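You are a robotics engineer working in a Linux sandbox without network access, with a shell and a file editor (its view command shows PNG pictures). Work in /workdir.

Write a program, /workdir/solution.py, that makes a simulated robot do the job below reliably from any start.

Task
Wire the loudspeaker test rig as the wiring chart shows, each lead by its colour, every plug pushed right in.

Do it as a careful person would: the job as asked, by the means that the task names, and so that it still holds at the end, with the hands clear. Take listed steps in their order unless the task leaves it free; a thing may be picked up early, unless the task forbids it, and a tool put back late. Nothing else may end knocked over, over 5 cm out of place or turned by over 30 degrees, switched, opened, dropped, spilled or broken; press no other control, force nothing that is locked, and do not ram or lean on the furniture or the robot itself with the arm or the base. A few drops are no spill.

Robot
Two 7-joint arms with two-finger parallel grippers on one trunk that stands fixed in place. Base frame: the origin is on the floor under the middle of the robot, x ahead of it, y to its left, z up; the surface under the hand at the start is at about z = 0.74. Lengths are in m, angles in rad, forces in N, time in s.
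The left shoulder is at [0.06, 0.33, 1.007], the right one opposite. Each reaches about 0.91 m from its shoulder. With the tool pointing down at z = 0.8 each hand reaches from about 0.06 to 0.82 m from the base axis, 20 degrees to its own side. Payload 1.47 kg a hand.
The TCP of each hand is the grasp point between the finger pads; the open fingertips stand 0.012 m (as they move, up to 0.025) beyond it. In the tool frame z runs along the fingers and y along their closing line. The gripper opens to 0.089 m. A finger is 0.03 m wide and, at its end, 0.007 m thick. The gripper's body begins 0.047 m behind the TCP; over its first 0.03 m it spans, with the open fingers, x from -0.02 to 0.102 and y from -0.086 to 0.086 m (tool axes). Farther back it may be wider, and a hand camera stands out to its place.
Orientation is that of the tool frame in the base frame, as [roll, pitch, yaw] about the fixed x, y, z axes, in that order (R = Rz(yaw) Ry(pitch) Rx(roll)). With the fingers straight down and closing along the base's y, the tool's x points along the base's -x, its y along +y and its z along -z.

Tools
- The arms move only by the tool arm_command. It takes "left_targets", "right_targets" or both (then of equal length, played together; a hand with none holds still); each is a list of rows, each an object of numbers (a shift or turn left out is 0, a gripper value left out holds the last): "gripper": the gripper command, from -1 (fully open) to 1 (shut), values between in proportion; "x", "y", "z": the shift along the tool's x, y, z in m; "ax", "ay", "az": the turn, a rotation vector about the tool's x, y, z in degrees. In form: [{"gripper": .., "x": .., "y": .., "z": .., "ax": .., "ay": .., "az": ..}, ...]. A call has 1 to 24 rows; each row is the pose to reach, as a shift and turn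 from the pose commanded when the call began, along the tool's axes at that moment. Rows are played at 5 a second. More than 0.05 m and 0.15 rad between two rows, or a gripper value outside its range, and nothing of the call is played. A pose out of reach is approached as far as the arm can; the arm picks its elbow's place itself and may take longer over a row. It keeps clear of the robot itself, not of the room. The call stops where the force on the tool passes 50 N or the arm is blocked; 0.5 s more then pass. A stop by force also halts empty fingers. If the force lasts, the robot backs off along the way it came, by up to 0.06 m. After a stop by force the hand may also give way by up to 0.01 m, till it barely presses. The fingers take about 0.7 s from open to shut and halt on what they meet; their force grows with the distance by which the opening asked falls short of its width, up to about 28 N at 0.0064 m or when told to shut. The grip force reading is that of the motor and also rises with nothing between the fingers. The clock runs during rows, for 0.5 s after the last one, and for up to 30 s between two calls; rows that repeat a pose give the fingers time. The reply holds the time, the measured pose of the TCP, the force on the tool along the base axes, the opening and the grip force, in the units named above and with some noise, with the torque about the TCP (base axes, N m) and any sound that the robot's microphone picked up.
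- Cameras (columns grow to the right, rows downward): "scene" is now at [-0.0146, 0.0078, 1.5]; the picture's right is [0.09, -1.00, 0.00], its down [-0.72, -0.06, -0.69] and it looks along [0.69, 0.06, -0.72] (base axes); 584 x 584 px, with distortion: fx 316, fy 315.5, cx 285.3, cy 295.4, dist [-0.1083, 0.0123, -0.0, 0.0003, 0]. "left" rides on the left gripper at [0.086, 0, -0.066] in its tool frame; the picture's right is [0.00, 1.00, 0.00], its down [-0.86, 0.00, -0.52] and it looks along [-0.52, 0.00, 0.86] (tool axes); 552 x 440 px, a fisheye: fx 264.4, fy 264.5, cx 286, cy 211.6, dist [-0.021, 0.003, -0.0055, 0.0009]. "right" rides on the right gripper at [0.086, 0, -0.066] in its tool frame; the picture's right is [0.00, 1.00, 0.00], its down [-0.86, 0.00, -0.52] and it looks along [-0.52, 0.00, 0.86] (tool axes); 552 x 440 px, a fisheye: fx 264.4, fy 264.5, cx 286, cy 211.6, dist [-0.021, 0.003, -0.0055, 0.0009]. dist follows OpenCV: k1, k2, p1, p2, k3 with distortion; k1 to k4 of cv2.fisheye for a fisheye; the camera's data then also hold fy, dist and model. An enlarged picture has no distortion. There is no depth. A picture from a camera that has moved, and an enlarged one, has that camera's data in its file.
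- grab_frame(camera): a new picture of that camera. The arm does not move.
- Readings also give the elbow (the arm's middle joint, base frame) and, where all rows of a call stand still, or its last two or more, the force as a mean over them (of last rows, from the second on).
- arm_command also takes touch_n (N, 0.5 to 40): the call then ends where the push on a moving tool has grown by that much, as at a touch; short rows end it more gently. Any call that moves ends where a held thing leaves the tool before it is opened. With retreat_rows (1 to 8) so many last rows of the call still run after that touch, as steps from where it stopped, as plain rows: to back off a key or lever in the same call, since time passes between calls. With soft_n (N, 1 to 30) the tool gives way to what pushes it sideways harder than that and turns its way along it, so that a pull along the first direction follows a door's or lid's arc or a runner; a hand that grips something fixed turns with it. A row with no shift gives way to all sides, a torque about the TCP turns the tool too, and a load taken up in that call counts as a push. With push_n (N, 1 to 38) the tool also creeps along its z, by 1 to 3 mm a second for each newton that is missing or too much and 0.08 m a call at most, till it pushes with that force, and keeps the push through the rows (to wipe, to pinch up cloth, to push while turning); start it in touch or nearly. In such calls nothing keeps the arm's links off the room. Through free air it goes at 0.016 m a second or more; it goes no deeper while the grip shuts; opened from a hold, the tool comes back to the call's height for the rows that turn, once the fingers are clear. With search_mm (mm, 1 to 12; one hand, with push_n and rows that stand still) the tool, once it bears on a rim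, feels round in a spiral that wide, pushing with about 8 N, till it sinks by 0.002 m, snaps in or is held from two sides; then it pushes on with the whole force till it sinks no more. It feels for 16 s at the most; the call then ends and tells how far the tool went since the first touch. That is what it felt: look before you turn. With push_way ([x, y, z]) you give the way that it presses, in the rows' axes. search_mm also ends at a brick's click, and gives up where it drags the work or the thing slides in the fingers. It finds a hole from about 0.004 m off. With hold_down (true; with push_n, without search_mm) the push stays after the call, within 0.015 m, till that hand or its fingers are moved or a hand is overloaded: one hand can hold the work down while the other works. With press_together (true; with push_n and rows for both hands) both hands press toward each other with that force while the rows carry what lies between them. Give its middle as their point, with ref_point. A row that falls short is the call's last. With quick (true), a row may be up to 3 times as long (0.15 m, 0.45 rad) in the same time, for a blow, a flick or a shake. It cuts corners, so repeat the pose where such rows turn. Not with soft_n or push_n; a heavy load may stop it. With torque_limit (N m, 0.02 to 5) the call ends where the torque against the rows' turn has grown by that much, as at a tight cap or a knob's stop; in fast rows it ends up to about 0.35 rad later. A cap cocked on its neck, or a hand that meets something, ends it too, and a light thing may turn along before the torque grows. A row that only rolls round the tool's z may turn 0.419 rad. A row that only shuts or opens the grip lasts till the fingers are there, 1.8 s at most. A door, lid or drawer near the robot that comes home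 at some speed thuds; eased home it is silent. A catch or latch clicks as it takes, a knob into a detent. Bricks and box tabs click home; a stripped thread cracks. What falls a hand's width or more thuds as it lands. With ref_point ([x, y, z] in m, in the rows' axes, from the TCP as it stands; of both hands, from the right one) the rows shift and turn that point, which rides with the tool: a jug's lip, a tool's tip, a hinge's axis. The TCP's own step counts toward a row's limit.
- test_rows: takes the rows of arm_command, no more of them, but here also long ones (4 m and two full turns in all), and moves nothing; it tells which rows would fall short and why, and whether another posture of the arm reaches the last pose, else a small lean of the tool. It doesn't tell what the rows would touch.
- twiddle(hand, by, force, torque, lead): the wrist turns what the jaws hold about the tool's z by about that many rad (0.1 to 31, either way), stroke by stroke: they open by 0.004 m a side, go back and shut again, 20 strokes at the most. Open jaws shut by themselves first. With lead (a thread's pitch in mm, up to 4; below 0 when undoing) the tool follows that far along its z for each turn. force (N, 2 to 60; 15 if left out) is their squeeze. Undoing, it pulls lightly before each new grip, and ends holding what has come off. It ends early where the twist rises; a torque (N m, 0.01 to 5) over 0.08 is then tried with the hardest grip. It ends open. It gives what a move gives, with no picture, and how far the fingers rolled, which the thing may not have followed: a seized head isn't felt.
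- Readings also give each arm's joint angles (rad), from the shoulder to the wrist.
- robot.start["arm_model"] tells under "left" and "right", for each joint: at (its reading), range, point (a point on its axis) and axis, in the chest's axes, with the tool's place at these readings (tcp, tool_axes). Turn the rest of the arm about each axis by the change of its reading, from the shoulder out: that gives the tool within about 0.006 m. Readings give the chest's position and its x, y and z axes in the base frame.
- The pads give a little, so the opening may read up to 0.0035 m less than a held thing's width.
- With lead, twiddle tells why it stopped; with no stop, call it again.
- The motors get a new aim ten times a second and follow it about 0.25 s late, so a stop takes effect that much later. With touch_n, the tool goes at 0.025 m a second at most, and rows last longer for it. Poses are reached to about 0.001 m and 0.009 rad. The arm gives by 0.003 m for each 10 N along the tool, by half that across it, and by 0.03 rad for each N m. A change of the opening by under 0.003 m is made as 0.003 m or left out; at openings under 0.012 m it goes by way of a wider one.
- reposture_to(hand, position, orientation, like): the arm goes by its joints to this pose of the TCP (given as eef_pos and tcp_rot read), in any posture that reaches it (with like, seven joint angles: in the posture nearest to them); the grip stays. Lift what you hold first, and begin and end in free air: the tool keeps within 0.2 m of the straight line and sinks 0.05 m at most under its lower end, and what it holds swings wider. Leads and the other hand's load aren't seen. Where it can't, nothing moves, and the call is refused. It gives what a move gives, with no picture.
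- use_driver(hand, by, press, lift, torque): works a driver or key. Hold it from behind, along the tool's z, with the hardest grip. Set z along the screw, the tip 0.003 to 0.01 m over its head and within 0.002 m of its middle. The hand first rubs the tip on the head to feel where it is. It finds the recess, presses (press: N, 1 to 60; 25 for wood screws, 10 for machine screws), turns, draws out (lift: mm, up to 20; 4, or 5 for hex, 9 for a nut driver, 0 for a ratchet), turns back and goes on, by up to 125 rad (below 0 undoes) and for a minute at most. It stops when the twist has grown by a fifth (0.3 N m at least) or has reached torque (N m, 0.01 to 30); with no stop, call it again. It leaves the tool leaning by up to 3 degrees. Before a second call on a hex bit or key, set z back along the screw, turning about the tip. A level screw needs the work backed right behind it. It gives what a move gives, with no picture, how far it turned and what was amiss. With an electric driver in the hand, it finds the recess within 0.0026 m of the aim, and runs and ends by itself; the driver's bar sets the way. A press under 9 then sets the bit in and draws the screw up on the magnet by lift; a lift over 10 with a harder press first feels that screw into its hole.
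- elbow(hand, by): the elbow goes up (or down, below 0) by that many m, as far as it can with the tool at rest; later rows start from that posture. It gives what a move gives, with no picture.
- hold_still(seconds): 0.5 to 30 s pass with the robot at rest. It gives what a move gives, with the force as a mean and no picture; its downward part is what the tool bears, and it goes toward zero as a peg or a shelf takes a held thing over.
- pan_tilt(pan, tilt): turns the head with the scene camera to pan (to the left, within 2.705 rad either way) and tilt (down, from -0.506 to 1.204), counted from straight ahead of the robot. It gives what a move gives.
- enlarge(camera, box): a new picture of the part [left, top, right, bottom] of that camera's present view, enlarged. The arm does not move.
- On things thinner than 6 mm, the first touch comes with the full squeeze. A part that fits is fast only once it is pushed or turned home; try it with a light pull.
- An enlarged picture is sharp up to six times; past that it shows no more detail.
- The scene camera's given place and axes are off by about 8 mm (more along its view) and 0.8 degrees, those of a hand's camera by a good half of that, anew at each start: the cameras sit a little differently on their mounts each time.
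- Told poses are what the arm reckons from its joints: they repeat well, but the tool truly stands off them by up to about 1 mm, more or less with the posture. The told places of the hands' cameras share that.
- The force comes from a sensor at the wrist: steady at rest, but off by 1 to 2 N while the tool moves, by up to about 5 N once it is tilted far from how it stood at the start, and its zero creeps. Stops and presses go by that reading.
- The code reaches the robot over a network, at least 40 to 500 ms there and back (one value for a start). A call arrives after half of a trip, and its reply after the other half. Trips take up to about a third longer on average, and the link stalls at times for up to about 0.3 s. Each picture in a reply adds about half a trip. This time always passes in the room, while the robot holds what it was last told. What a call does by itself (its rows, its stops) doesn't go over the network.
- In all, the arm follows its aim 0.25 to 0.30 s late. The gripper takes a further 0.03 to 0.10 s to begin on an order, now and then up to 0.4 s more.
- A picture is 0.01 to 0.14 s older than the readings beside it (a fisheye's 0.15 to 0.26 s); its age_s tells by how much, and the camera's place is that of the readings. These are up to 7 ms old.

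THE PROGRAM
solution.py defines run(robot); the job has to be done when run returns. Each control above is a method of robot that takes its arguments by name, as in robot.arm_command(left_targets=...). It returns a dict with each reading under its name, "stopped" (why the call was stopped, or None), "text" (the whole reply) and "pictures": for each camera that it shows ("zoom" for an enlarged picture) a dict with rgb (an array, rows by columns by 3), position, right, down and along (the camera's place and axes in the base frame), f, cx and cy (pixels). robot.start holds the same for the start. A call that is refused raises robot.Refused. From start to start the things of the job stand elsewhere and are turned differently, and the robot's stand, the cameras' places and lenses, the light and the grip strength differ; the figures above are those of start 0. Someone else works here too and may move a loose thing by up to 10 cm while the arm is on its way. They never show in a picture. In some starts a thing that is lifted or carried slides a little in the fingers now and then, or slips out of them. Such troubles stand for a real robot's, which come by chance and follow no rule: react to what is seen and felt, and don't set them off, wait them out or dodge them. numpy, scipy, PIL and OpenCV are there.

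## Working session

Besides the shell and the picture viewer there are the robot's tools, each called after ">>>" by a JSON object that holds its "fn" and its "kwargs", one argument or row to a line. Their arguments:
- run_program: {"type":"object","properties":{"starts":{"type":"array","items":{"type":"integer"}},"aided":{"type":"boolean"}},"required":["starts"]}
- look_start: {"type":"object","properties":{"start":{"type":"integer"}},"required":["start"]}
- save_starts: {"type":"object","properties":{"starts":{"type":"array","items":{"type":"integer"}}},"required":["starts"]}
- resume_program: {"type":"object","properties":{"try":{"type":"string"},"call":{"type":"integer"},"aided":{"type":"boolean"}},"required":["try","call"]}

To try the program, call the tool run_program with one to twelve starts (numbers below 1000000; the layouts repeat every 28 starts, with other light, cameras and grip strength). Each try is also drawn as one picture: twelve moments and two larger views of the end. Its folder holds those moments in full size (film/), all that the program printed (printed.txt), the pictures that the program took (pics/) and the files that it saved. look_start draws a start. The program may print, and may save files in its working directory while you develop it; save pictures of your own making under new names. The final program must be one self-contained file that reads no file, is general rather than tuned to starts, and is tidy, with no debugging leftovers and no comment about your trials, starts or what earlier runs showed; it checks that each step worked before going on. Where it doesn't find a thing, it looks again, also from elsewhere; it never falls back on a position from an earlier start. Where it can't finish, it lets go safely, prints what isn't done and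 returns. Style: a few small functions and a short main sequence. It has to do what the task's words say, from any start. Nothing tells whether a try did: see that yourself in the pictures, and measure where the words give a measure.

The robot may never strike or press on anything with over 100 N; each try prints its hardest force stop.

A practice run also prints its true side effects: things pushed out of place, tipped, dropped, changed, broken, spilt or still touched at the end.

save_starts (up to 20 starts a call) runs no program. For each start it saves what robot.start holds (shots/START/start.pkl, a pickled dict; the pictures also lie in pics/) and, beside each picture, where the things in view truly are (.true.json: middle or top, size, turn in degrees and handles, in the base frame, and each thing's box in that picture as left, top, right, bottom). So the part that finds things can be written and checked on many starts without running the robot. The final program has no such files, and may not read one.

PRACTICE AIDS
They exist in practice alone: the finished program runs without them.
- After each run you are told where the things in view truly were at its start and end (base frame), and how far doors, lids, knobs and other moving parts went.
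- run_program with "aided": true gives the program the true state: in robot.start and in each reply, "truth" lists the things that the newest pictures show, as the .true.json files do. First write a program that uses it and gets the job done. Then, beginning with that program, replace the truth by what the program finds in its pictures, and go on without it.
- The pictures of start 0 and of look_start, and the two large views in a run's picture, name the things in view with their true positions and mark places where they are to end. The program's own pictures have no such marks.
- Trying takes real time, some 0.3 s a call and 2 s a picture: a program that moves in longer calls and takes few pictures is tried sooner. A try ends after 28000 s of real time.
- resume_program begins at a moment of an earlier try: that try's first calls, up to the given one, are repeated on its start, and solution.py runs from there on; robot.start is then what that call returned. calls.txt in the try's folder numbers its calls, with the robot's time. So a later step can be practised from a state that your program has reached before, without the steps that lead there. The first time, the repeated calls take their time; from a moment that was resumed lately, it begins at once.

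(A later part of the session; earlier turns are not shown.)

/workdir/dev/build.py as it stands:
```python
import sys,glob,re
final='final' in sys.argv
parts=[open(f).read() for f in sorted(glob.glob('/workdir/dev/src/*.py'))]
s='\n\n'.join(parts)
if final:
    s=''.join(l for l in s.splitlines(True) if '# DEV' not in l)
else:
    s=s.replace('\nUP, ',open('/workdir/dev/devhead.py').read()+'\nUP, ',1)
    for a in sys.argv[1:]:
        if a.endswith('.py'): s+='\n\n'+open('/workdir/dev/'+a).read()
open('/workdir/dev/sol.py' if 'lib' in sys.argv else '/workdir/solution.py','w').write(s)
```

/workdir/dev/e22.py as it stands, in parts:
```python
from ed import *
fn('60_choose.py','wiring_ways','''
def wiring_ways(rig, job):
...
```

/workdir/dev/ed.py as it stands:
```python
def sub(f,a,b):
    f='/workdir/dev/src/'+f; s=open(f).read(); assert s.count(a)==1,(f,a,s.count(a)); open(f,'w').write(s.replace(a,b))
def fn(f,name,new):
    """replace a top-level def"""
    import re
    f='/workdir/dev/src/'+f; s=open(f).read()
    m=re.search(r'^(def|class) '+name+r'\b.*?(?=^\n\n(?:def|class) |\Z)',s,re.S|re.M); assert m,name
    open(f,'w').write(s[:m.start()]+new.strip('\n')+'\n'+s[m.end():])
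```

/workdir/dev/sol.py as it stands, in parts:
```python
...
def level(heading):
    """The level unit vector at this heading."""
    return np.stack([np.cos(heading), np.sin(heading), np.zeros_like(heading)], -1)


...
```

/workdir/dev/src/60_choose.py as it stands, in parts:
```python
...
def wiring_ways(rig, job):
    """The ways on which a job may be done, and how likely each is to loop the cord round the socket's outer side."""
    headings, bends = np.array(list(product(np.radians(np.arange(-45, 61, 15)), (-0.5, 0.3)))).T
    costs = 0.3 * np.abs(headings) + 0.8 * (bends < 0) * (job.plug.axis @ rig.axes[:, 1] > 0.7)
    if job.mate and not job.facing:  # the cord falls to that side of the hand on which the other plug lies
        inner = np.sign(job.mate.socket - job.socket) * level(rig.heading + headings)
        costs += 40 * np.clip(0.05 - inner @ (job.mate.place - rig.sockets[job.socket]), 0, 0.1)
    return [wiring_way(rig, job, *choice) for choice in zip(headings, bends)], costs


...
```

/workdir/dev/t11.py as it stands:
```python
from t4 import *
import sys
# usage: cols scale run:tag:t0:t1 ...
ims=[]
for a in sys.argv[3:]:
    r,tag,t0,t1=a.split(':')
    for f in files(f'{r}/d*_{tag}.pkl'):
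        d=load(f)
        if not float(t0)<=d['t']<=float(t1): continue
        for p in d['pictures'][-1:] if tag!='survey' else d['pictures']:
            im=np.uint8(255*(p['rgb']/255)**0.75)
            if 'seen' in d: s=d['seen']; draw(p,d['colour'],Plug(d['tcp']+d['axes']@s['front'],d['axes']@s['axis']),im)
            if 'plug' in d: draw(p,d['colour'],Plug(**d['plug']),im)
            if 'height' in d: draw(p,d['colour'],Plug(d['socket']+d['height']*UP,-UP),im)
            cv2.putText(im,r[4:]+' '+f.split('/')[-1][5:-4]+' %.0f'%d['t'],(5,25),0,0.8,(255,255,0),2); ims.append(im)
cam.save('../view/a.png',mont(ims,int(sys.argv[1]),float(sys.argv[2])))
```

View /workdir/view/a.png

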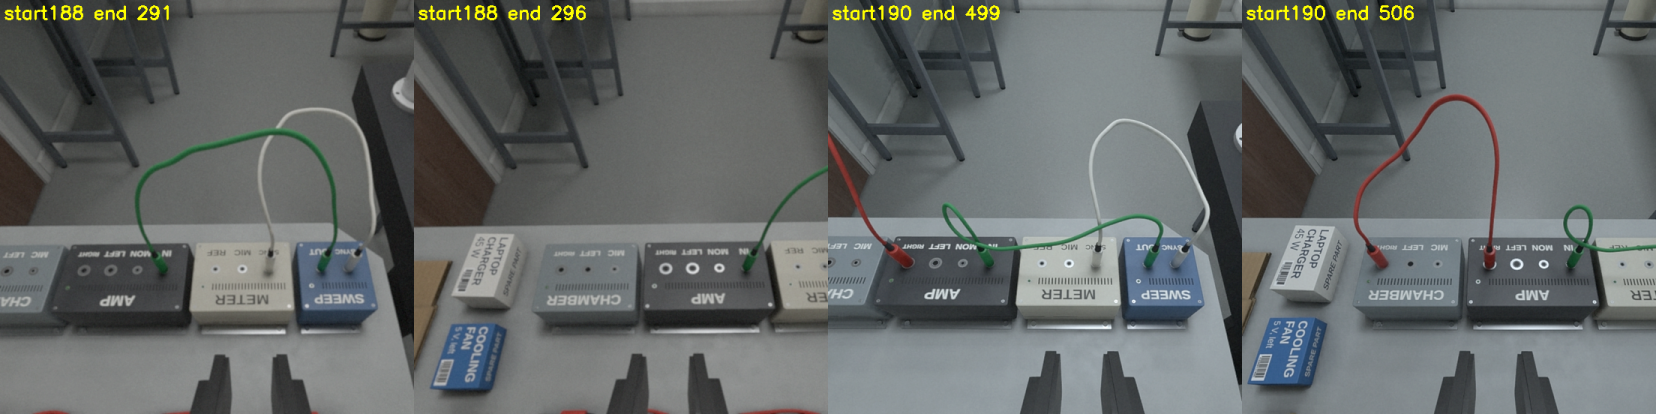

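```bash
cd /workdir/dev; sed -i "s/if not float(t0)<=d\['t'\]<=float(t1)/if not float(t0)<=(d['t'] or -1)<=float(t1)/" t11.py; python3 t11.py 5 0.6 072_start190:aim:0:430 072_start190:seat:0:435 072_start190:survey:400:450 071_start188:aim:0:230 071_start188:seat:0:240 071_start188:survey:220:250; grep 'way head' ../runs/07[12]*/log.txt
```

```text
../runs/071_start188/log.txt:[191.3 #8 c6]   way heading -30 bend -0.5
../runs/071_start188/log.txt:[249.3 #51 c13]   way heading -15 bend -0.5
../runs/072_start190/log.txt:[382.3 #8 c5]   way heading -30 bend 0.3
../runs/072_start190/log.txt:[440.7 #52 c10]   way heading -30 bend 0.3
```

View /workdir/view/a.png

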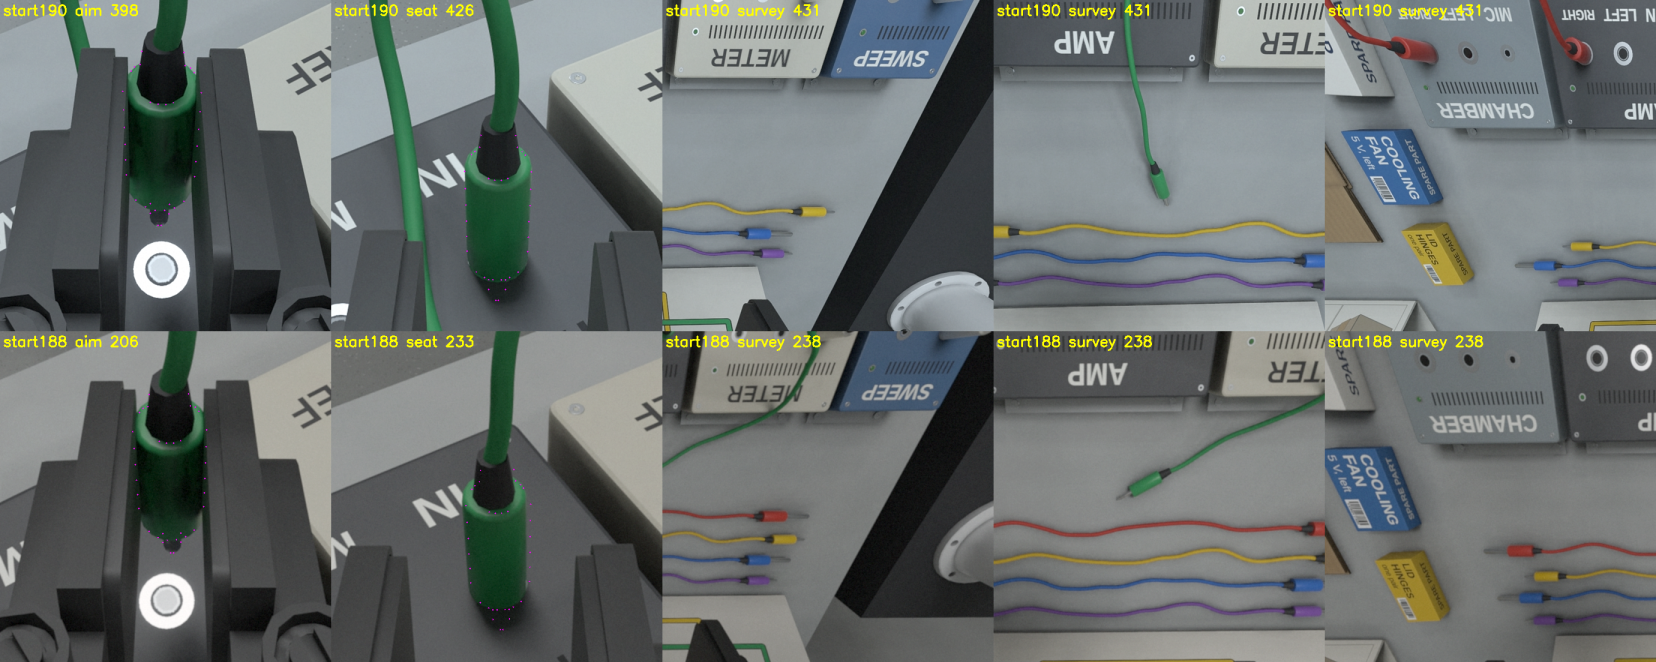

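```bash
cd /workdir/dev; python3 - <<'E'
from ed import *
sub('60_choose.py',"level(rig.heading + headings)","level(rig.heading + headings + bends / 2)")
sub('60_choose.py',"np.clip(0.05 - inner @","np.clip(0.065 - inner @")
E
python3 mkres.py 067_start190:249 058_start145:207 n=2
```

```text
(no output)
```

>>> {"fn": "resume_program", "kwargs": {
  "try": "067_start190",
  "call": 249,
  "aided": true
}}

```text
start 190: the program ran to its end; ended at 555 s after 125 calls; force stops 0; side effects: none; picture: runs/073_start190/film.png
truly, at the start (base frame, m): green lead middle [0.562, 0.065, 0.743]; green plug middle [0.373, 0.036, 0.748], turned -74.0 degrees; green plug middle [0.754, 0.064, 0.746], turned 88.0 degrees; white lead middle [0.46, 0.092, 0.743]; white plug middle [0.268, 0.085, 0.746], turned -87.0 degrees; white plug middle [0.653, 0.099, 0.746], turned 94.0 degrees; red lead middle [0.58, 0.151, 0.743]; red plug middle [0.378, 0.148, 0.747], turned -92.0 degrees; red plug middle [0.78, 0.154, 0.747], turned 93.0 degrees; yellow lead middle [0.489, 0.174, 0.743]; yellow plug middle [0.296, 0.174, 0.746], turned 103.0 degrees; yellow plug middle [0.682, 0.175, 0.746], turned 97.0 degrees; blue lead middle [0.547, 0.205, 0.743]; blue plug middle [0.346, 0.205, 0.747], turned -94.0 degrees; blue plug middle [0.748, 0.205, 0.747], turned 93.0 degrees; purple lead middle [0.52, 0.236, 0.743]
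truly, at the end (base frame, m): green lead middle [0.427, -0.04, 0.891]; green plug middle [0.33, -0.033, 0.798], turned -92.0 degrees; green plug middle [0.528, -0.033, 0.798], turned 63.0 degrees; white lead middle [0.347, -0.084, 0.865]; white plug middle [0.296, -0.033, 0.798], turned -123.0 degrees; white plug middle [0.395, -0.033, 0.798], turned 47.0 degrees; red lead middle [0.684, -0.075, 0.877]; red plug middle [0.63, -0.033, 0.79], turned -144.0 degrees; red plug middle [0.763, -0.033, 0.79], turned 120.0 degrees; yellow lead middle [0.489, 0.174, 0.743]; yellow plug middle [0.296, 0.174, 0.746], turned 103.0 degrees; yellow plug middle [0.682, 0.175, 0.746], turned 97.0 degrees; blue lead middle [0.547, 0.205, 0.743]; blue plug middle [0.346, 0.205, 0.747], turned -94.0 degrees; blue plug middle [0.748, 0.205, 0.747], turned 93.0 degrees; purple lead middle [0.52, 0.236, 0.743]
```

>>> {"fn": "resume_program", "kwargs": {
  "try": "058_start145",
  "call": 207,
  "aided": true
}}

```text
start 145: the program ran to its end; ended at 457 s after 109 calls; force stops 0; side effects: none; picture: runs/074_start145/film.png
truly, at the start (base frame, m): green lead middle [0.608, 0.08, 0.743]; green plug middle [0.415, 0.077, 0.746], turned -92.0 degrees; green plug middle [0.801, 0.085, 0.746], turned 93.0 degrees; white lead middle [0.475, 0.107, 0.743]; white plug middle [0.283, 0.1, 0.746], turned -90.0 degrees; white plug middle [0.668, 0.115, 0.746], turned 92.0 degrees; red lead middle [0.584, 0.143, 0.743]; red plug middle [0.383, 0.144, 0.747], turned -94.0 degrees; red plug middle [0.785, 0.142, 0.747], turned 92.0 degrees; yellow lead middle [0.523, 0.175, 0.743]; yellow plug middle [0.33, 0.175, 0.746], turned 102.0 degrees; yellow plug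 middle [0.716, 0.175, 0.746], turned 95.0 degrees; blue lead middle [0.547, 0.205, 0.743]; blue plug middle [0.346, 0.205, 0.747], turned -94.0 degrees; blue plug middle [0.748, 0.205, 0.747], turned 93.0 degrees; purple lead middle [0.523, 0.235, 0.743]
truly, at the end (base frame, m): green lead middle [0.424, -0.068, 0.873]; green plug middle [0.33, -0.033, 0.798], turned -126.0 degrees; green plug middle [0.528, -0.033, 0.798], turned 55.0 degrees; white lead middle [0.356, -0.083, 0.866]; white plug middle [0.296, -0.033, 0.798], turned -119.0 degrees; white plug middle [0.395, -0.033, 0.798], turned 123.0 degrees; red lead middle [0.685, -0.072, 0.881]; red plug middle [0.63, -0.033, 0.79], turned -92.0 degrees; red plug middle [0.763, -0.033, 0.79], turned -3.0 degrees; yellow lead middle [0.523, 0.175, 0.743]; yellow plug middle [0.33, 0.175, 0.746], turned -146.0 degrees; yellow plug middle [0.716, 0.176, 0.746], turned 96.0 degrees; blue lead middle [0.547, 0.205, 0.743]; blue plug middle [0.346, 0.205, 0.747], turned -94.0 degrees; blue plug middle [0.748, 0.205, 0.747], turned 93.0 degrees; purple lead middle [0.523, 0.235, 0.743]
```

```bash
cd /workdir/dev; set -- $(ls ../runs | tail -2); for k in $1 $2; do python3 sum.py $k; grep 'way head' ../runs/$k/log.txt; done; python3 t11.py 4 0.75 $1:end:0:2000 $2:end:0:2000
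```

```text
== 073_start190

#3 green [471 109] s5 tow [0 140 200]>[241 150] L0.62 h1 d-2 H-15 DOWN5.4 DOWN5.3 DOWN5.3 #19 NOTE something lay in the way beside the green plug 0.0188 #20 TROUBLE something lay in the way beside the green plug pull clear left 0.012 [-15. 0. 0.] [-0.2
#39 green [459 107] s5 tow [0 140 200]>[229 147] L0.63 h-3 d-1 H-30 | a0.8 l13.0 r0.9 e0.9/6.5F SHT-0.6/34.3 S0.4/0.7 T0.0
#82 green [229 145] s1 tow [-56 0 100] L0.59 h34 d1 H-30 | a0.76 l15.2 r0.9 e0.9/12.0T SHF-0.4/32.4 S1.4/0.74 T0.0 #117 END [0, 1, 2, 5, 8, 11]
[383.2 #8 c6]   way heading -15 bend -0.5
[445.0 #44 c12]   way heading -30 bend -0.5
[500.6 #86 c18]   way heading -30 bend -0.5
== 074_start145

#3 red [81 177] s8 tow [-80 40 80]>[371 182] L0.72 h180 d0 H0 | a0.87 l12.0 r0.95 e4.4/19.4F SHT-0.3/33.5 S-0.6/0.62 T0.0
#52 red [403 181] s11 tow [0 0 100] L0.7 h59 d7 H15 | a0.79 l12.6 r0.96 e3.3/20.6F #96 {'stopped': 'stopped in row 2 (left hand): the arm was blocked; the commanded pose is now the me SHT-1.1/32. S0.4/0.61 T0.0 #101 END [0, 1, 2, 5, 8, 11]
[326.2 #7 c6]   way heading 0 bend 0.3
[389.7 #57 c12]   way heading 15 bend 0.3
```

View /workdir/view/a.png

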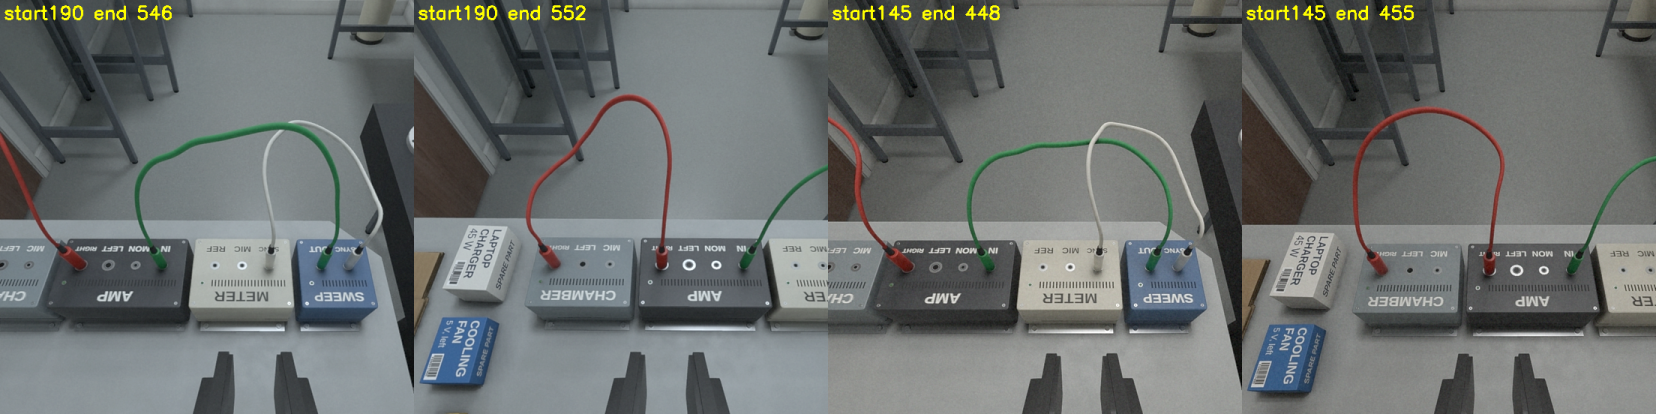

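```bash
cd /workdir/dev; cp -r src old/v28; python3 build.py; wc -l src/* ../solution.py; ls /workdir/runs | tail -5
```

```text
    58 src/00_head.py
   103 src/10_geometry.py
   164 src/20_arm.py
   115 src/30_rig.py
   180 src/40_survey.py
   166 src/50_plugs.py
   223 src/60_choose.py
   317 src/70_work.py
  1371 ../solution.py
  2697 total
069_start188
071_start188
072_start190
073_start190
074_start145
```

```bash
cd /workdir/dev; cat build.py; cat odd.sh; cat sum.py
```

```text
import sys,glob,re
final='final' in sys.argv
parts=[open(f).read() for f in sorted(glob.glob('/workdir/dev/src/*.py'))]
s='\n\n'.join(parts)
if final:
    s=''.join(l for l in s.splitlines(True) if '# DEV' not in l)
else:
    s=s.replace('\nUP, ',open('/workdir/dev/devhead.py').read()+'\nUP, ',1)
    for a in sys.argv[1:]:
        if a.endswith('.py'): s+='\n\n'+open('/workdir/dev/'+a).read()
open('/workdir/dev/sol.py' if 'lib' in sys.argv else '/workdir/solution.py','w').write(s)
python3 /workdir/dev/sum.py "$1" | awk '/^==/ || /TROUBLE|NOTE|near|stopped|DOWN[3-9]|T-?[1-9]\.0( |$)|\|.*\||SH.*SH|L0\.[34]|a0\.5/' | cut -c1-${2:-330}
import sys,re,glob
for f in sorted(glob.glob('/workdir/runs/'+sys.argv[1]+'/log.txt')):
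    print('==',f.split('/')[-2]); line=''
    for l in open(f):
        m=re.match(r'\[(\S+) #(\d+) c\d+\]\s*(.*)',l)
        if not m: continue
        t,n,s=m.groups(); w=s.replace('[ ','[').split(); g=lambda x:re.sub(r'\s+',' ',x).replace('[ ','[').replace(' ]',']')
        if s.startswith('>>'): print(line); line=f'#{n} '+g(s[3:]).replace('.','').replace('socket ','s').replace(' tow [0 0 0]','').replace(' trail ','>').replace('-0 ','0 ').rstrip('>')
        elif s.startswith('located'): line+=' L'+w[1]+' h'+w[w.index('head')+1]+' d'+w[w.index('dip')+1]
        elif s.startswith('way heading'): line+=' H'+w[2]
        elif s.startswith('down') and float(w[3])>1: line+=' DOWN'+w[3]
        elif s.startswith('aim'): line+=' | a'+w[1]+' l'+w[w.index('lean')+1]+' r'+w[w.index('ring')+1]
        elif s.startswith('enter'): line+=' e'+w[2]+'/'+w[4]+w[5][0]
        elif s.startswith('pushed'): line+=' P'+w[1][0]+w[2]+'/'+g(s).split()[-1].strip(']')
        elif s.startswith('standing'): line+=' S'+w[2]+'/'+w[3]
        elif s.startswith('shoulder'): line+=' SH'+w[1][0]+w[3]+'/'+g(s).split()[-1].strip(']')
        elif s.startswith('raked') or s.startswith('pull clear'): line+=' '+g(s)[:40]
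        elif s.startswith('truth'): line+=' T'+s[6:].strip('[]')
        elif s.startswith('relief') and w[1]!='3': line+=' R'+w[1]
        elif s.startswith('TROUBLE') or s.startswith('END') or s.startswith('NOTE'): line+=f' #{n} '+s[:90]
        elif s.startswith('!') and 'as much as' not in s and 'snap' not in s: line+=f' #{n}'+s[13:110]
        elif s.startswith('move') and (float(w[-1])>0.8 or float(w[-3])>0.25): line+=f' #{n}(near {w[-1]} dq {w[-3]})'
    print(line)
```

>>> {"fn": "run_program", "kwargs": {
  "starts": [224,242,243,244,246,247,248,250,251,229,226,245],
  "aided": true
}}

```text
start 224: the program ran to its end; ended at 1997 s after 1250 calls; force stops 0; side effects: none; picture: runs/075_start224/film.png
truly, at the start (base frame, m): green lead middle [0.629, -0.167, 0.743]; green plug middle [0.494, -0.029, 0.746], turned -138.0 degrees; green plug middle [0.765, -0.304, 0.746], turned 47.0 degrees; white lead middle [0.643, -0.131, 0.743]; white plug middle [0.509, 0.008, 0.746], turned -139.0 degrees; white plug middle [0.778, -0.27, 0.746], turned 46.0 degrees; red lead middle [0.666, -0.108, 0.743]; red plug middle [0.524, 0.035, 0.747], turned -138.0 degrees; red plug middle [0.808, -0.25, 0.747], turned 47.0 degrees; yellow lead middle [0.67, -0.07, 0.743]; yellow plug middle [0.534, 0.067, 0.746], turned 57.0 degrees; yellow plug middle [0.807, -0.206, 0.746], turned 50.0 degrees; blue lead middle [0.758, -0.092, 0.743]; blue plug middle [0.609, 0.043, 0.747], turned -135.0 degrees; blue plug middle [0.908, -0.226, 0.747], turned 50.0 degrees; purple lead middle [0.687, 0.034, 0.743]
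truly, at the end (base frame, m): green lead middle [0.436, -0.191, 0.856]; green plug middle [0.387, -0.08, 0.798], turned -98.0 degrees; green plug middle [0.526, -0.22, 0.798], turned -65.0 degrees; white lead middle [0.409, -0.092, 0.901]; white plug middle [0.363, -0.056, 0.798], turned -74.0 degrees; white plug middle [0.433, -0.126, 0.798], turned -3.0 degrees; red lead middle [0.624, -0.371, 0.861]; red plug middle [0.599, -0.292, 0.79], turned 43.0 degrees; red plug middle [0.693, -0.386, 0.79], turned -55.0 degrees; yellow lead middle [0.548, -0.257, 0.869]; yellow plug middle [0.457, -0.15, 0.798], turned -109.0 degrees; yellow plug middle [0.645, -0.338, 0.798], turned 132.0 degrees; blue lead middle [0.655, -0.342, 0.836]; blue plug middle [0.575, -0.268, 0.79], turned -105.0 degrees; blue plug middle [0.669, -0.362, 0.79], turned -146.0 degrees; purple lead middle [0.524, -0.256, 0.871]
Not done: no plug is right in at socket 3.

start 242: the program ran to its end; ended at 868 s after 606 calls; force stops 0; side effects: none; picture: runs/075_start242/film.png
truly, at the start (base frame, m): green lead middle [0.502, -0.246, 0.743]; green plug middle [0.368, -0.107, 0.746], turned -138.0 degrees; green plug middle [0.637, -0.384, 0.746], turned 46.0 degrees; white lead middle [0.521, -0.218, 0.743]; white plug middle [0.385, -0.081, 0.746], turned -138.0 degrees; white plug middle [0.658, -0.354, 0.746], turned 47.0 degrees; red lead middle [0.56, -0.214, 0.743]; red plug middle [0.418, -0.071, 0.747], turned -138.0 degrees; red plug middle [0.702, -0.356, 0.747], turned 47.0 degrees; yellow lead middle [0.548, -0.159, 0.743]; yellow plug middle [0.411, -0.023, 0.746], turned 58.0 degrees; yellow plug middle [0.685, -0.295, 0.746], turned 52.0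 degrees; blue lead middle [0.602, -0.172, 0.743]; blue plug middle [0.46, -0.029, 0.747], turned -139.0 degrees; blue plug middle [0.745, -0.313, 0.747], turned 48.0 degrees; purple lead middle [0.606, -0.133, 0.743]
truly, at the end (base frame, m): green lead middle [0.337, -0.292, 0.86]; green plug middle [0.281, -0.186, 0.798], turned -124.0 degrees; green plug middle [0.421, -0.326, 0.798], turned -39.0 degrees; white lead middle [0.323, -0.184, 0.811]; white plug middle [0.257, -0.162, 0.798], turned -126.0 degrees; white plug middle [0.327, -0.232, 0.798], turned -50.0 degrees; red lead middle [0.514, -0.479, 0.879]; red plug middle [0.493, -0.398, 0.79], turned -122.0 degrees; red plug middle [0.587, -0.492, 0.79], turned 44.0 degrees; yellow lead middle [0.439, -0.363, 0.868]; yellow plug middle [0.351, -0.256, 0.798], turned -120.0 degrees; yellow plug middle [0.539, -0.444, 0.798], turned 107.0 degrees; blue lead middle [0.513, -0.444, 0.894]; blue plug middle [0.469, -0.374, 0.79], turned -121.0 degrees; blue plug middle [0.563, -0.468, 0.79], turned 87.0 degrees; purple lead middle [0.412, -0.342, 0.894]
All plugs are in.

start 243: the program ran to its end; ended at 931 s after 579 calls; force stops 0; side effects: none; picture: runs/075_start243/film.png
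truly, at the start (base frame, m): green lead middle [0.532, 0.166, 0.743]; green plug middle [0.339, 0.165, 0.746], turned -92.0 degrees; green plug middle [0.725, 0.169, 0.746], turned 93.0 degrees; white lead middle [0.562, 0.211, 0.743]; white plug middle [0.369, 0.211, 0.746], turned -92.0 degrees; red lead middle [0.597, 0.245, 0.743]; red plug middle [0.396, 0.245, 0.747], turned -93.0 degrees; red plug middle [0.798, 0.246, 0.747], turned 92.0 degrees; yellow lead middle [0.573, 0.275, 0.743]; yellow plug middle [0.38, 0.275, 0.746], turned 102.0 degrees; yellow plug middle [0.766, 0.275, 0.746], turned 96.0 degrees; blue lead middle [0.597, 0.305, 0.743]; blue plug middle [0.396, 0.305, 0.747], turned -94.0 degrees; blue plug middle [0.798, 0.306, 0.747], turned 93.0 degrees; purple lead middle [0.573, 0.335, 0.743]; purple plug middle [0.38, 0.335, 0.746], turned 102.0 degrees
truly, at the end (base frame, m): green lead middle [0.481, 0.028, 0.873]; green plug middle [0.38, 0.067, 0.798], turned -107.0 degrees; green plug middle [0.578, 0.067, 0.798], turned 133.0 degrees; white lead middle [0.41, 0.037, 0.89]; white plug middle [0.346, 0.067, 0.798], turned -105.0 degrees; white plug middle [0.445, 0.067, 0.798], turned 146.0 degrees; red lead middle [0.738, 0.027, 0.881]; red plug middle [0.68, 0.067, 0.79], turned -75.0 degrees; red plug middle [0.813, 0.067, 0.79], turned 3.0 degrees; yellow lead middle [0.615, 0.053, 0.862]; yellow plug middle [0.479, 0.067, 0.798], turned -102.0 degrees; yellow plug middle [0.745, 0.067, 0.798], turned 111.0 degrees; blue lead middle [0.723, 0.045, 0.894]; blue plug middle [0.646, 0.067, 0.79], turned -91.0 degrees; blue plug middle [0.779, 0.067, 0.79], turned 115.0 degrees; purple lead middle [0.604, 0.065, 0.847]
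All plugs are in.

start 244: the program ran to its end; ended at 879 s after 635 calls; force stops 0; side effects: none; picture: runs/075_start244/film.png
truly, at the start (base frame, m): green lead middle [0.605, 0.222, 0.743]; green plug middle [0.416, 0.187, 0.748], turned -78.0 degrees; green plug middle [0.796, 0.252, 0.746], turned 98.0 degrees; white lead middle [0.513, 0.248, 0.743]; white plug middle [0.321, 0.242, 0.746], turned -91.0 degrees; white plug middle [0.707, 0.254, 0.746], turned 94.0 degrees; red lead middle [0.547, 0.292, 0.743]; red plug middle [0.346, 0.293, 0.747], turned -93.0 degrees; red plug middle [0.748, 0.291, 0.747], turned 92.0 degrees; yellow lead middle [0.523, 0.325, 0.743]; yellow plug middle [0.33, 0.325, 0.746], turned 102.0 degrees; yellow plug middle [0.716, 0.325, 0.746], turned 95.0 degrees; blue lead middle [0.547, 0.355, 0.743]; blue plug middle [0.346, 0.355, 0.747], turned -94.0 degrees; blue plug middle [0.748, 0.355, 0.747], turned 93.0 degrees; purple lead middle [0.536, 0.39, 0.743]
truly, at the end (base frame, m): green lead middle [0.416, 0.087, 0.878]; green plug middle [0.528, 0.117, 0.798], turned -153.0 degrees; green plug middle [0.33, 0.117, 0.798], turned 79.0 degrees; white lead middle [0.348, 0.067, 0.871]; white plug middle [0.296, 0.117, 0.798], turned -125.0 degrees; white plug middle [0.395, 0.117, 0.798], turned 92.0 degrees; red lead middle [0.696, 0.081, 0.885]; red plug middle [0.63, 0.117, 0.79], turned -92.0 degrees; red plug middle [0.763, 0.117, 0.79], turned 68.0 degrees; yellow lead middle [0.565, 0.098, 0.864]; yellow plug middle [0.429, 0.117, 0.798], turned -104.0 degrees; yellow plug middle [0.695, 0.117, 0.798], turned 135.0 degrees; blue lead middle [0.679, 0.092, 0.89]; blue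 plug middle [0.596, 0.117, 0.79], turned -92.0 degrees; blue plug middle [0.729, 0.117, 0.79], turned 141.0 degrees; purple lead middle [0.553, 0.114, 0.848]
All plugs are in.

start 246: the program ran to its end; ended at 889 s after 648 calls; force stops 0; side effects: none; picture: runs/075_start246/film.png
truly, at the start (base frame, m): green lead middle [0.562, 0.065, 0.743]; green plug middle [0.373, 0.036, 0.748], turned -74.0 degrees; green plug middle [0.755, 0.064, 0.746], turned 87.0 degrees; white lead middle [0.46, 0.092, 0.743]; white plug middle [0.268, 0.085, 0.746], turned -87.0 degrees; white plug middle [0.653, 0.099, 0.746], turned 94.0 degrees; red lead middle [0.58, 0.151, 0.743]; red plug middle [0.378, 0.148, 0.747], turned -92.0 degrees; red plug middle [0.78, 0.154, 0.747], turned 93.0 degrees; yellow lead middle [0.489, 0.174, 0.743]; yellow plug middle [0.296, 0.174, 0.746], turned 103.0 degrees; yellow plug middle [0.682, 0.174, 0.746], turned 97.0 degrees; blue lead middle [0.547, 0.205, 0.743]; blue plug middle [0.346, 0.205, 0.747], turned -94.0 degrees; blue plug middle [0.748, 0.205, 0.747], turned 93.0 degrees; purple lead middle [0.52, 0.235, 0.743]
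truly, at the end (base frame, m): green lead middle [0.457, -0.037, 0.844]; green plug middle [0.33, -0.033, 0.798], turned 95.0 degrees; green plug middle [0.528, -0.033, 0.798], turned 83.0 degrees; white lead middle [0.357, -0.086, 0.863]; white plug middle [0.296, -0.033, 0.798], turned -124.0 degrees; white plug middle [0.395, -0.033, 0.798], turned 83.0 degrees; red lead middle [0.683, -0.081, 0.869]; red plug middle [0.63, -0.033, 0.79], turned -146.0 degrees; red plug middle [0.763, -0.033, 0.79], turned 122.0 degrees; yellow lead middle [0.565, -0.05, 0.862]; yellow plug middle [0.429, -0.033, 0.798], turned -104.0 degrees; yellow plug middle [0.695, -0.033, 0.798], turned 134.0 degrees; blue lead middle [0.677, -0.059, 0.891]; blue plug middle [0.596, -0.033, 0.79], turned -89.0 degrees; blue plug middle [0.729, -0.033, 0.79], turned 114.0 degrees; purple lead middle [0.487, -0.063, 0.886]
All plugs are in.

start 247: the program ran to its end; ended at 983 s after 647 calls; force stops 0; side effects: none; picture: runs/075_start247/film.png
truly, at the start (base frame, m): green lead middle [0.529, 0.151, 0.746]; green plug middle [0.34, 0.186, 0.746], turned -97.0 degrees; green plug middle [0.721, 0.144, 0.746], turned 92.0 degrees; white lead middle [0.618, 0.148, 0.744]; white plug middle [0.43, 0.159, 0.746], turned 70.0 degrees; white plug middle [0.807, 0.178, 0.746], turned -84.0 degrees; red lead middle [0.597, 0.248, 0.743]; red plug middle [0.396, 0.235, 0.747], turned -89.0 degrees; red plug middle [0.797, 0.261, 0.747], turned 96.0 degrees; yellow lead middle [0.523, 0.275, 0.743]; yellow plug middle [0.33, 0.275, 0.746], turned 102.0 degrees; yellow plug middle [0.716, 0.275, 0.746], turned 96.0 degrees; blue lead middle [0.547, 0.305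, 0.743]; blue plug middle [0.346, 0.305, 0.747], turned -94.0 degrees; blue plug middle [0.748, 0.305, 0.747], turned 93.0 degrees; purple lead middle [0.523, 0.335, 0.743]
truly, at the end (base frame, m): green lead middle [0.424, 0.027, 0.866]; green plug middle [0.33, 0.067, 0.798], turned -168.0 degrees; green plug middle [0.528, 0.067, 0.798], turned 104.0 degrees; white lead middle [0.356, 0.031, 0.886]; white plug middle [0.296, 0.067, 0.798], turned -99.0 degrees; white plug middle [0.395, 0.067, 0.798], turned 120.0 degrees; red lead middle [0.732, 0.053, 0.833]; red plug middle [0.63, 0.067, 0.79], turned -75.0 degrees; red plug middle [0.763, 0.067, 0.79], turned 84.0 degrees; yellow lead middle [0.564, 0.048, 0.865]; yellow plug middle [0.429, 0.067, 0.798], turned -101.0 degrees; yellow plug middle [0.695, 0.067, 0.798], turned 136.0 degrees; blue lead middle [0.679, 0.04, 0.889]; blue plug middle [0.596, 0.067, 0.79], turned -91.0 degrees; blue plug middle [0.729, 0.067, 0.794], turned 114.0 degrees; purple lead middle [0.547, 0.046, 0.881]
Not done: no plug is right in at socket 11.

start 248: the program ran to its end; ended at 858 s after 590 calls; force stops 0; side effects: none; picture: runs/075_start248/film.png
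truly, at the start (base frame, m): green lead middle [0.591, 0.076, 0.743]; green plug middle [0.398, 0.078, 0.746], turned -94.0 degrees; green plug middle [0.784, 0.076, 0.746], turned 92.0 degrees; white lead middle [0.516, 0.089, 0.743]; white plug middle [0.323, 0.081, 0.746], turned -90.0 degrees; white plug middle [0.708, 0.098, 0.746], turned 95.0 degrees; red lead middle [0.516, 0.136, 0.743]; red plug middle [0.315, 0.137, 0.747], turned -93.0 degrees; red plug middle [0.717, 0.136, 0.747], turned 92.0 degrees; yellow lead middle [0.538, 0.173, 0.743]; yellow plug middle [0.345, 0.174, 0.746], turned 102.0 degrees; yellow plug middle [0.731, 0.174, 0.746], turned 96.0 degrees; blue lead middle [0.547, 0.205, 0.743]; blue plug middle [0.346, 0.205, 0.747], turned -94.0 degrees; blue plug middle [0.748, 0.205, 0.747], turned 93.0 degrees; purple lead middle [0.523, 0.235, 0.743]
truly, at the end (base frame, m): green lead middle [0.405, -0.049, 0.836]; green plug middle [0.33, -0.033, 0.798], turned -123.0 degrees; green plug middle [0.528, -0.033, 0.798], turned 26.0 degrees; white lead middle [0.356, -0.068, 0.887]; white plug middle [0.296, -0.033, 0.798], turned -123.0 degrees; white plug middle [0.395, -0.033, 0.798], turned 136.0 degrees; red lead middle [0.693, -0.071, 0.885]; red plug middle [0.63, -0.033, 0.79], turned -78.0 degrees; red plug middle [0.763, -0.033, 0.79], turned 42.0 degrees; yellow lead middle [0.565, -0.047, 0.852]; yellow plug middle [0.429, -0.033, 0.798], turned -101.0 degrees; yellow plug middle [0.695, -0.033, 0.798], turned 115.0 degrees; blue lead middle [0.679, -0.06, 0.888]; blue plug middle [0.596, -0.033, 0.79], turned -89.0 degrees; blue plug middle [0.729, -0.033, 0.79], turned 111.0 degrees; purple lead middle [0.487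, -0.066, 0.883]
All plugs are in.

start 250: the program ran to its end; ended at 1043 s after 594 calls; force stops 0; side effects: none; picture: runs/075_start250/film.png
truly, at the start (base frame, m): green lead middle [0.587, 0.12, 0.743]; green plug middle [0.395, 0.111, 0.746], turned -90.0 degrees; green plug middle [0.78, 0.131, 0.746], turned 95.0 degrees; white lead middle [0.493, 0.139, 0.743]; white plug middle [0.301, 0.128, 0.746], turned -89.0 degrees; white plug middle [0.686, 0.151, 0.746], turned 96.0 degrees; red lead middle [0.547, 0.195, 0.743]; red plug middle [0.346, 0.195, 0.747], turned -93.0 degrees; red plug middle [0.748, 0.196, 0.747], turned 92.0 degrees; yellow lead middle [0.523, 0.225, 0.743]; yellow plug middle [0.33, 0.225, 0.746], turned 102.0 degrees; yellow plug middle [0.716, 0.225, 0.746], turned 96.0 degrees; blue lead middle [0.547, 0.258, 0.743]; blue plug middle [0.346, 0.255, 0.747], turned -92.0 degrees; blue plug middle [0.748, 0.262, 0.747], turned 94.0 degrees; purple lead middle [0.489, 0.29, 0.743]
truly, at the end (base frame, m): green lead middle [0.432, -0.021, 0.873]; green plug middle [0.33, 0.017, 0.798], turned -104.0 degrees; green plug middle [0.528, 0.017, 0.798], turned 128.0 degrees; white lead middle [0.355, -0.018, 0.887]; white plug middle [0.296, 0.017, 0.798], turned -102.0 degrees; white plug middle [0.395, 0.017, 0.798], turned 118.0 degrees; red lead middle [0.699, -0.015, 0.889]; red plug middle [0.63, 0.017, 0.79], turned -76.0 degrees; red plug middle [0.763, 0.017, 0.79], turned 79.0 degrees; yellow lead middle [0.563, 0.001, 0.867]; yellow plug middle [0.429, 0.017, 0.798], turned -102.0 degrees; yellow plug middle [0.695, 0.017, 0.798], turned 127.0 degrees; blue lead middle [0.676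, -0.005, 0.893]; blue plug middle [0.596, 0.017, 0.79], turned -92.0 degrees; blue plug middle [0.729, 0.017, 0.79], turned 116.0 degrees; purple lead middle [0.543, -0.003, 0.885]
All plugs are in.

start 251: the program ran to its end; ended at 800 s after 581 calls; force stops 0; side effects: none; picture: runs/075_start251/film.png
truly, at the start (base frame, m): green lead middle [0.616, 0.171, 0.743]; green plug middle [0.423, 0.176, 0.746], turned -94.0 degrees; green plug middle [0.809, 0.166, 0.746], turned 90.0 degrees; white lead middle [0.579, 0.208, 0.743]; white plug middle [0.386, 0.206, 0.746], turned -92.0 degrees; white plug middle [0.772, 0.211, 0.746], turned 93.0 degrees; red lead middle [0.547, 0.239, 0.743]; red plug middle [0.346, 0.239, 0.747], turned -93.0 degrees; red plug middle [0.748, 0.24, 0.747], turned 93.0 degrees; yellow lead middle [0.573, 0.275, 0.743]; yellow plug middle [0.38, 0.275, 0.746], turned 102.0 degrees; yellow plug middle [0.766, 0.275, 0.746], turned 95.0 degrees; blue lead middle [0.593, 0.315, 0.743]; blue plug middle [0.392, 0.31, 0.747], turned -91.0 degrees; blue plug middle [0.794, 0.322, 0.747], turned 94.0 degrees; purple lead middle [0.516, 0.338, 0.743]
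truly, at the end (base frame, m): green lead middle [0.484, 0.027, 0.873]; green plug middle [0.38, 0.067, 0.798], turned -105.0 degrees; green plug middle [0.578, 0.067, 0.798], turned 140.0 degrees; white lead middle [0.405, 0.03, 0.886]; white plug middle [0.346, 0.067, 0.798], turned -104.0 degrees; white plug middle [0.445, 0.067, 0.798], turned 124.0 degrees; red lead middle [0.745, 0.028, 0.883]; red plug middle [0.68, 0.067, 0.79], turned -70.0 degrees; red plug middle [0.813, 0.067, 0.79], turned 64.0 degrees; yellow lead middle [0.613, 0.052, 0.863]; yellow plug middle [0.479, 0.067, 0.798], turned -103.0 degrees; yellow plug middle [0.745, 0.067, 0.798], turned 109.0 degrees; blue lead middle [0.735, 0.044, 0.885]; blue plug middle [0.646, 0.067, 0.79], turned -92.0 degrees; blue plug middle [0.779, 0.067, 0.79], turned 137.0 degrees; purple lead middle [0.604, 0.064, 0.847]
All plugs are in.

start 229: the program ran to its end; ended at 789 s after 581 calls; force stops 0; side effects: none; picture: runs/075_start229/film.png
truly, at the start (base frame, m): green lead middle [0.608, 0.081, 0.743]; green plug middle [0.415, 0.077, 0.746], turned -91.0 degrees; green plug middle [0.801, 0.086, 0.746], turned 93.0 degrees; white lead middle [0.475, 0.107, 0.743]; white plug middle [0.282, 0.1, 0.746], turned -90.0 degrees; white plug middle [0.668, 0.116, 0.746], turned 92.0 degrees; red lead middle [0.584, 0.143, 0.743]; red plug middle [0.383, 0.144, 0.747], turned -94.0 degrees; red plug middle [0.785, 0.142, 0.747], turned 92.0 degrees; yellow lead middle [0.523, 0.175, 0.743]; yellow plug middle [0.33, 0.175, 0.746], turned 102.0 degrees; yellow plug middle [0.716, 0.175, 0.746], turned 96.0 degrees; blue lead middle [0.547, 0.205, 0.743]; blue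 plug middle [0.346, 0.205, 0.747], turned -94.0 degrees; blue plug middle [0.748, 0.205, 0.747], turned 93.0 degrees; purple lead middle [0.523, 0.235, 0.743]
truly, at the end (base frame, m): green lead middle [0.435, -0.074, 0.87]; green plug middle [0.33, -0.033, 0.798], turned -122.0 degrees; green plug middle [0.528, -0.033, 0.798], turned 158.0 degrees; white lead middle [0.356, -0.072, 0.883]; white plug middle [0.296, -0.033, 0.798], turned -114.0 degrees; white plug middle [0.395, -0.033, 0.798], turned 133.0 degrees; red lead middle [0.685, -0.076, 0.875]; red plug middle [0.63, -0.033, 0.79], turned -92.0 degrees; red plug middle [0.763, -0.033, 0.79], turned -2.0 degrees; yellow lead middle [0.565, -0.046, 0.861]; yellow plug middle [0.429, -0.033, 0.798], turned -102.0 degrees; yellow plug middle [0.695, -0.033, 0.798], turned 110.0 degrees; blue lead middle [0.673, -0.056, 0.893]; blue plug middle [0.596, -0.033, 0.79], turned -92.0 degrees; blue plug middle [0.729, -0.033, 0.79], turned 116.0 degrees; purple lead middle [0.554, -0.035, 0.847]
All plugs are in.

start 226: the program ran to its end; ended at 870 s after 569 calls; force stops 0; side effects: none; picture: runs/075_start226/film.png
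truly, at the start (base frame, m): green lead middle [0.569, 0.122, 0.743]; green plug middle [0.376, 0.116, 0.746], turned -91.0 degrees; green plug middle [0.761, 0.131, 0.746], turned 94.0 degrees; white lead middle [0.501, 0.141, 0.743]; white plug middle [0.308, 0.134, 0.746], turned -91.0 degrees; white plug middle [0.693, 0.149, 0.746], turned 94.0 degrees; red lead middle [0.558, 0.189, 0.743]; red plug middle [0.357, 0.191, 0.747], turned -94.0 degrees; red plug middle [0.759, 0.187, 0.747], turned 92.0 degrees; yellow lead middle [0.523, 0.225, 0.743]; yellow plug middle [0.33, 0.225, 0.746], turned 102.0 degrees; yellow plug middle [0.716, 0.225, 0.746], turned 95.0 degrees; blue lead middle [0.561, 0.26, 0.743]; blue plug middle [0.36, 0.259, 0.747], turned -93.0 degrees; blue plug middle [0.762, 0.261, 0.747], turned 93.0 degrees; purple lead middle [0.517, 0.299, 0.743]
truly, at the end (base frame, m): green lead middle [0.435, -0.019, 0.875]; green plug middle [0.33, 0.017, 0.798], turned -109.0 degrees; green plug middle [0.528, 0.017, 0.798], turned 142.0 degrees; white lead middle [0.354, -0.029, 0.875]; white plug middle [0.296, 0.017, 0.798], turned -105.0 degrees; white plug middle [0.395, 0.017, 0.798], turned 108.0 degrees; red lead middle [0.699, -0.022, 0.884]; red plug middle [0.63, 0.017, 0.79], turned -79.0 degrees; red plug middle [0.763, 0.017, 0.79], turned 80.0 degrees; yellow lead middle [0.566, 0.007, 0.857]; yellow plug middle [0.429, 0.017, 0.798], turned -103.0 degrees; yellow plug middle [0.695, 0.017, 0.798], turned 112.0 degrees; blue lead middle [0.674, -0.009, 0.892]; blue plug middle [0.596, 0.017, 0.79], turned -91.0 degrees; blue plug middle [0.729, 0.017, 0.79], turned 118.0 degrees; purple lead middle [0.492, -0.005, 0.893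]
All plugs are in.

start 245: the program ran to its end; ended at 807 s after 584 calls; force stops 0; side effects: none; picture: runs/075_start245/film.png
truly, at the start (base frame, m): green lead middle [0.486, 0.072, 0.743]; green plug middle [0.294, 0.084, 0.746], turned -96.0 degrees; green plug middle [0.679, 0.063, 0.746], turned 89.0 degrees; white lead middle [0.52, 0.111, 0.743]; white plug middle [0.327, 0.113, 0.746], turned -93.0 degrees; white plug middle [0.713, 0.11, 0.746], turned 92.0 degrees; red lead middle [0.556, 0.143, 0.743]; red plug middle [0.355, 0.144, 0.747], turned -93.0 degrees; red plug middle [0.757, 0.143, 0.747], turned 92.0 degrees; yellow lead middle [0.523, 0.175, 0.743]; yellow plug middle [0.33, 0.175, 0.746], turned 102.0 degrees; yellow plug middle [0.716, 0.175, 0.746], turned 96.0 degrees; blue lead middle [0.578, 0.207, 0.743]; blue plug middle [0.377, 0.209, 0.747], turned -94.0 degrees; blue plug middle [0.779, 0.207, 0.747], turned 92.0 degrees; purple lead middle [0.524, 0.251, 0.743]
truly, at the end (base frame, m): green lead middle [0.421, -0.068, 0.875]; green plug middle [0.33, -0.033, 0.798], turned 172.0 degrees; green plug middle [0.528, -0.033, 0.798], turned 94.0 degrees; white lead middle [0.357, -0.064, 0.889]; white plug middle [0.296, -0.033, 0.798], turned -121.0 degrees; white plug middle [0.395, -0.033, 0.798], turned 145.0 degrees; red lead middle [0.692, -0.073, 0.881]; red plug middle [0.63, -0.033, 0.79], turned -90.0 degrees; red plug middle [0.763, -0.033, 0.79], turned 48.0 degrees; yellow lead middle [0.564, -0.052, 0.861]; yellow plug middle [0.429, -0.033, 0.798], turned -109.0 degrees; yellow plug middle [0.695, -0.033, 0.798], turned 111.0 degrees; blue lead middle [0.673, -0.06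, 0.891]; blue plug middle [0.596, -0.033, 0.79], turned -92.0 degrees; blue plug middle [0.729, -0.033, 0.79], turned 117.0 degrees; purple lead middle [0.551, -0.037, 0.848]
All plugs are in.
```

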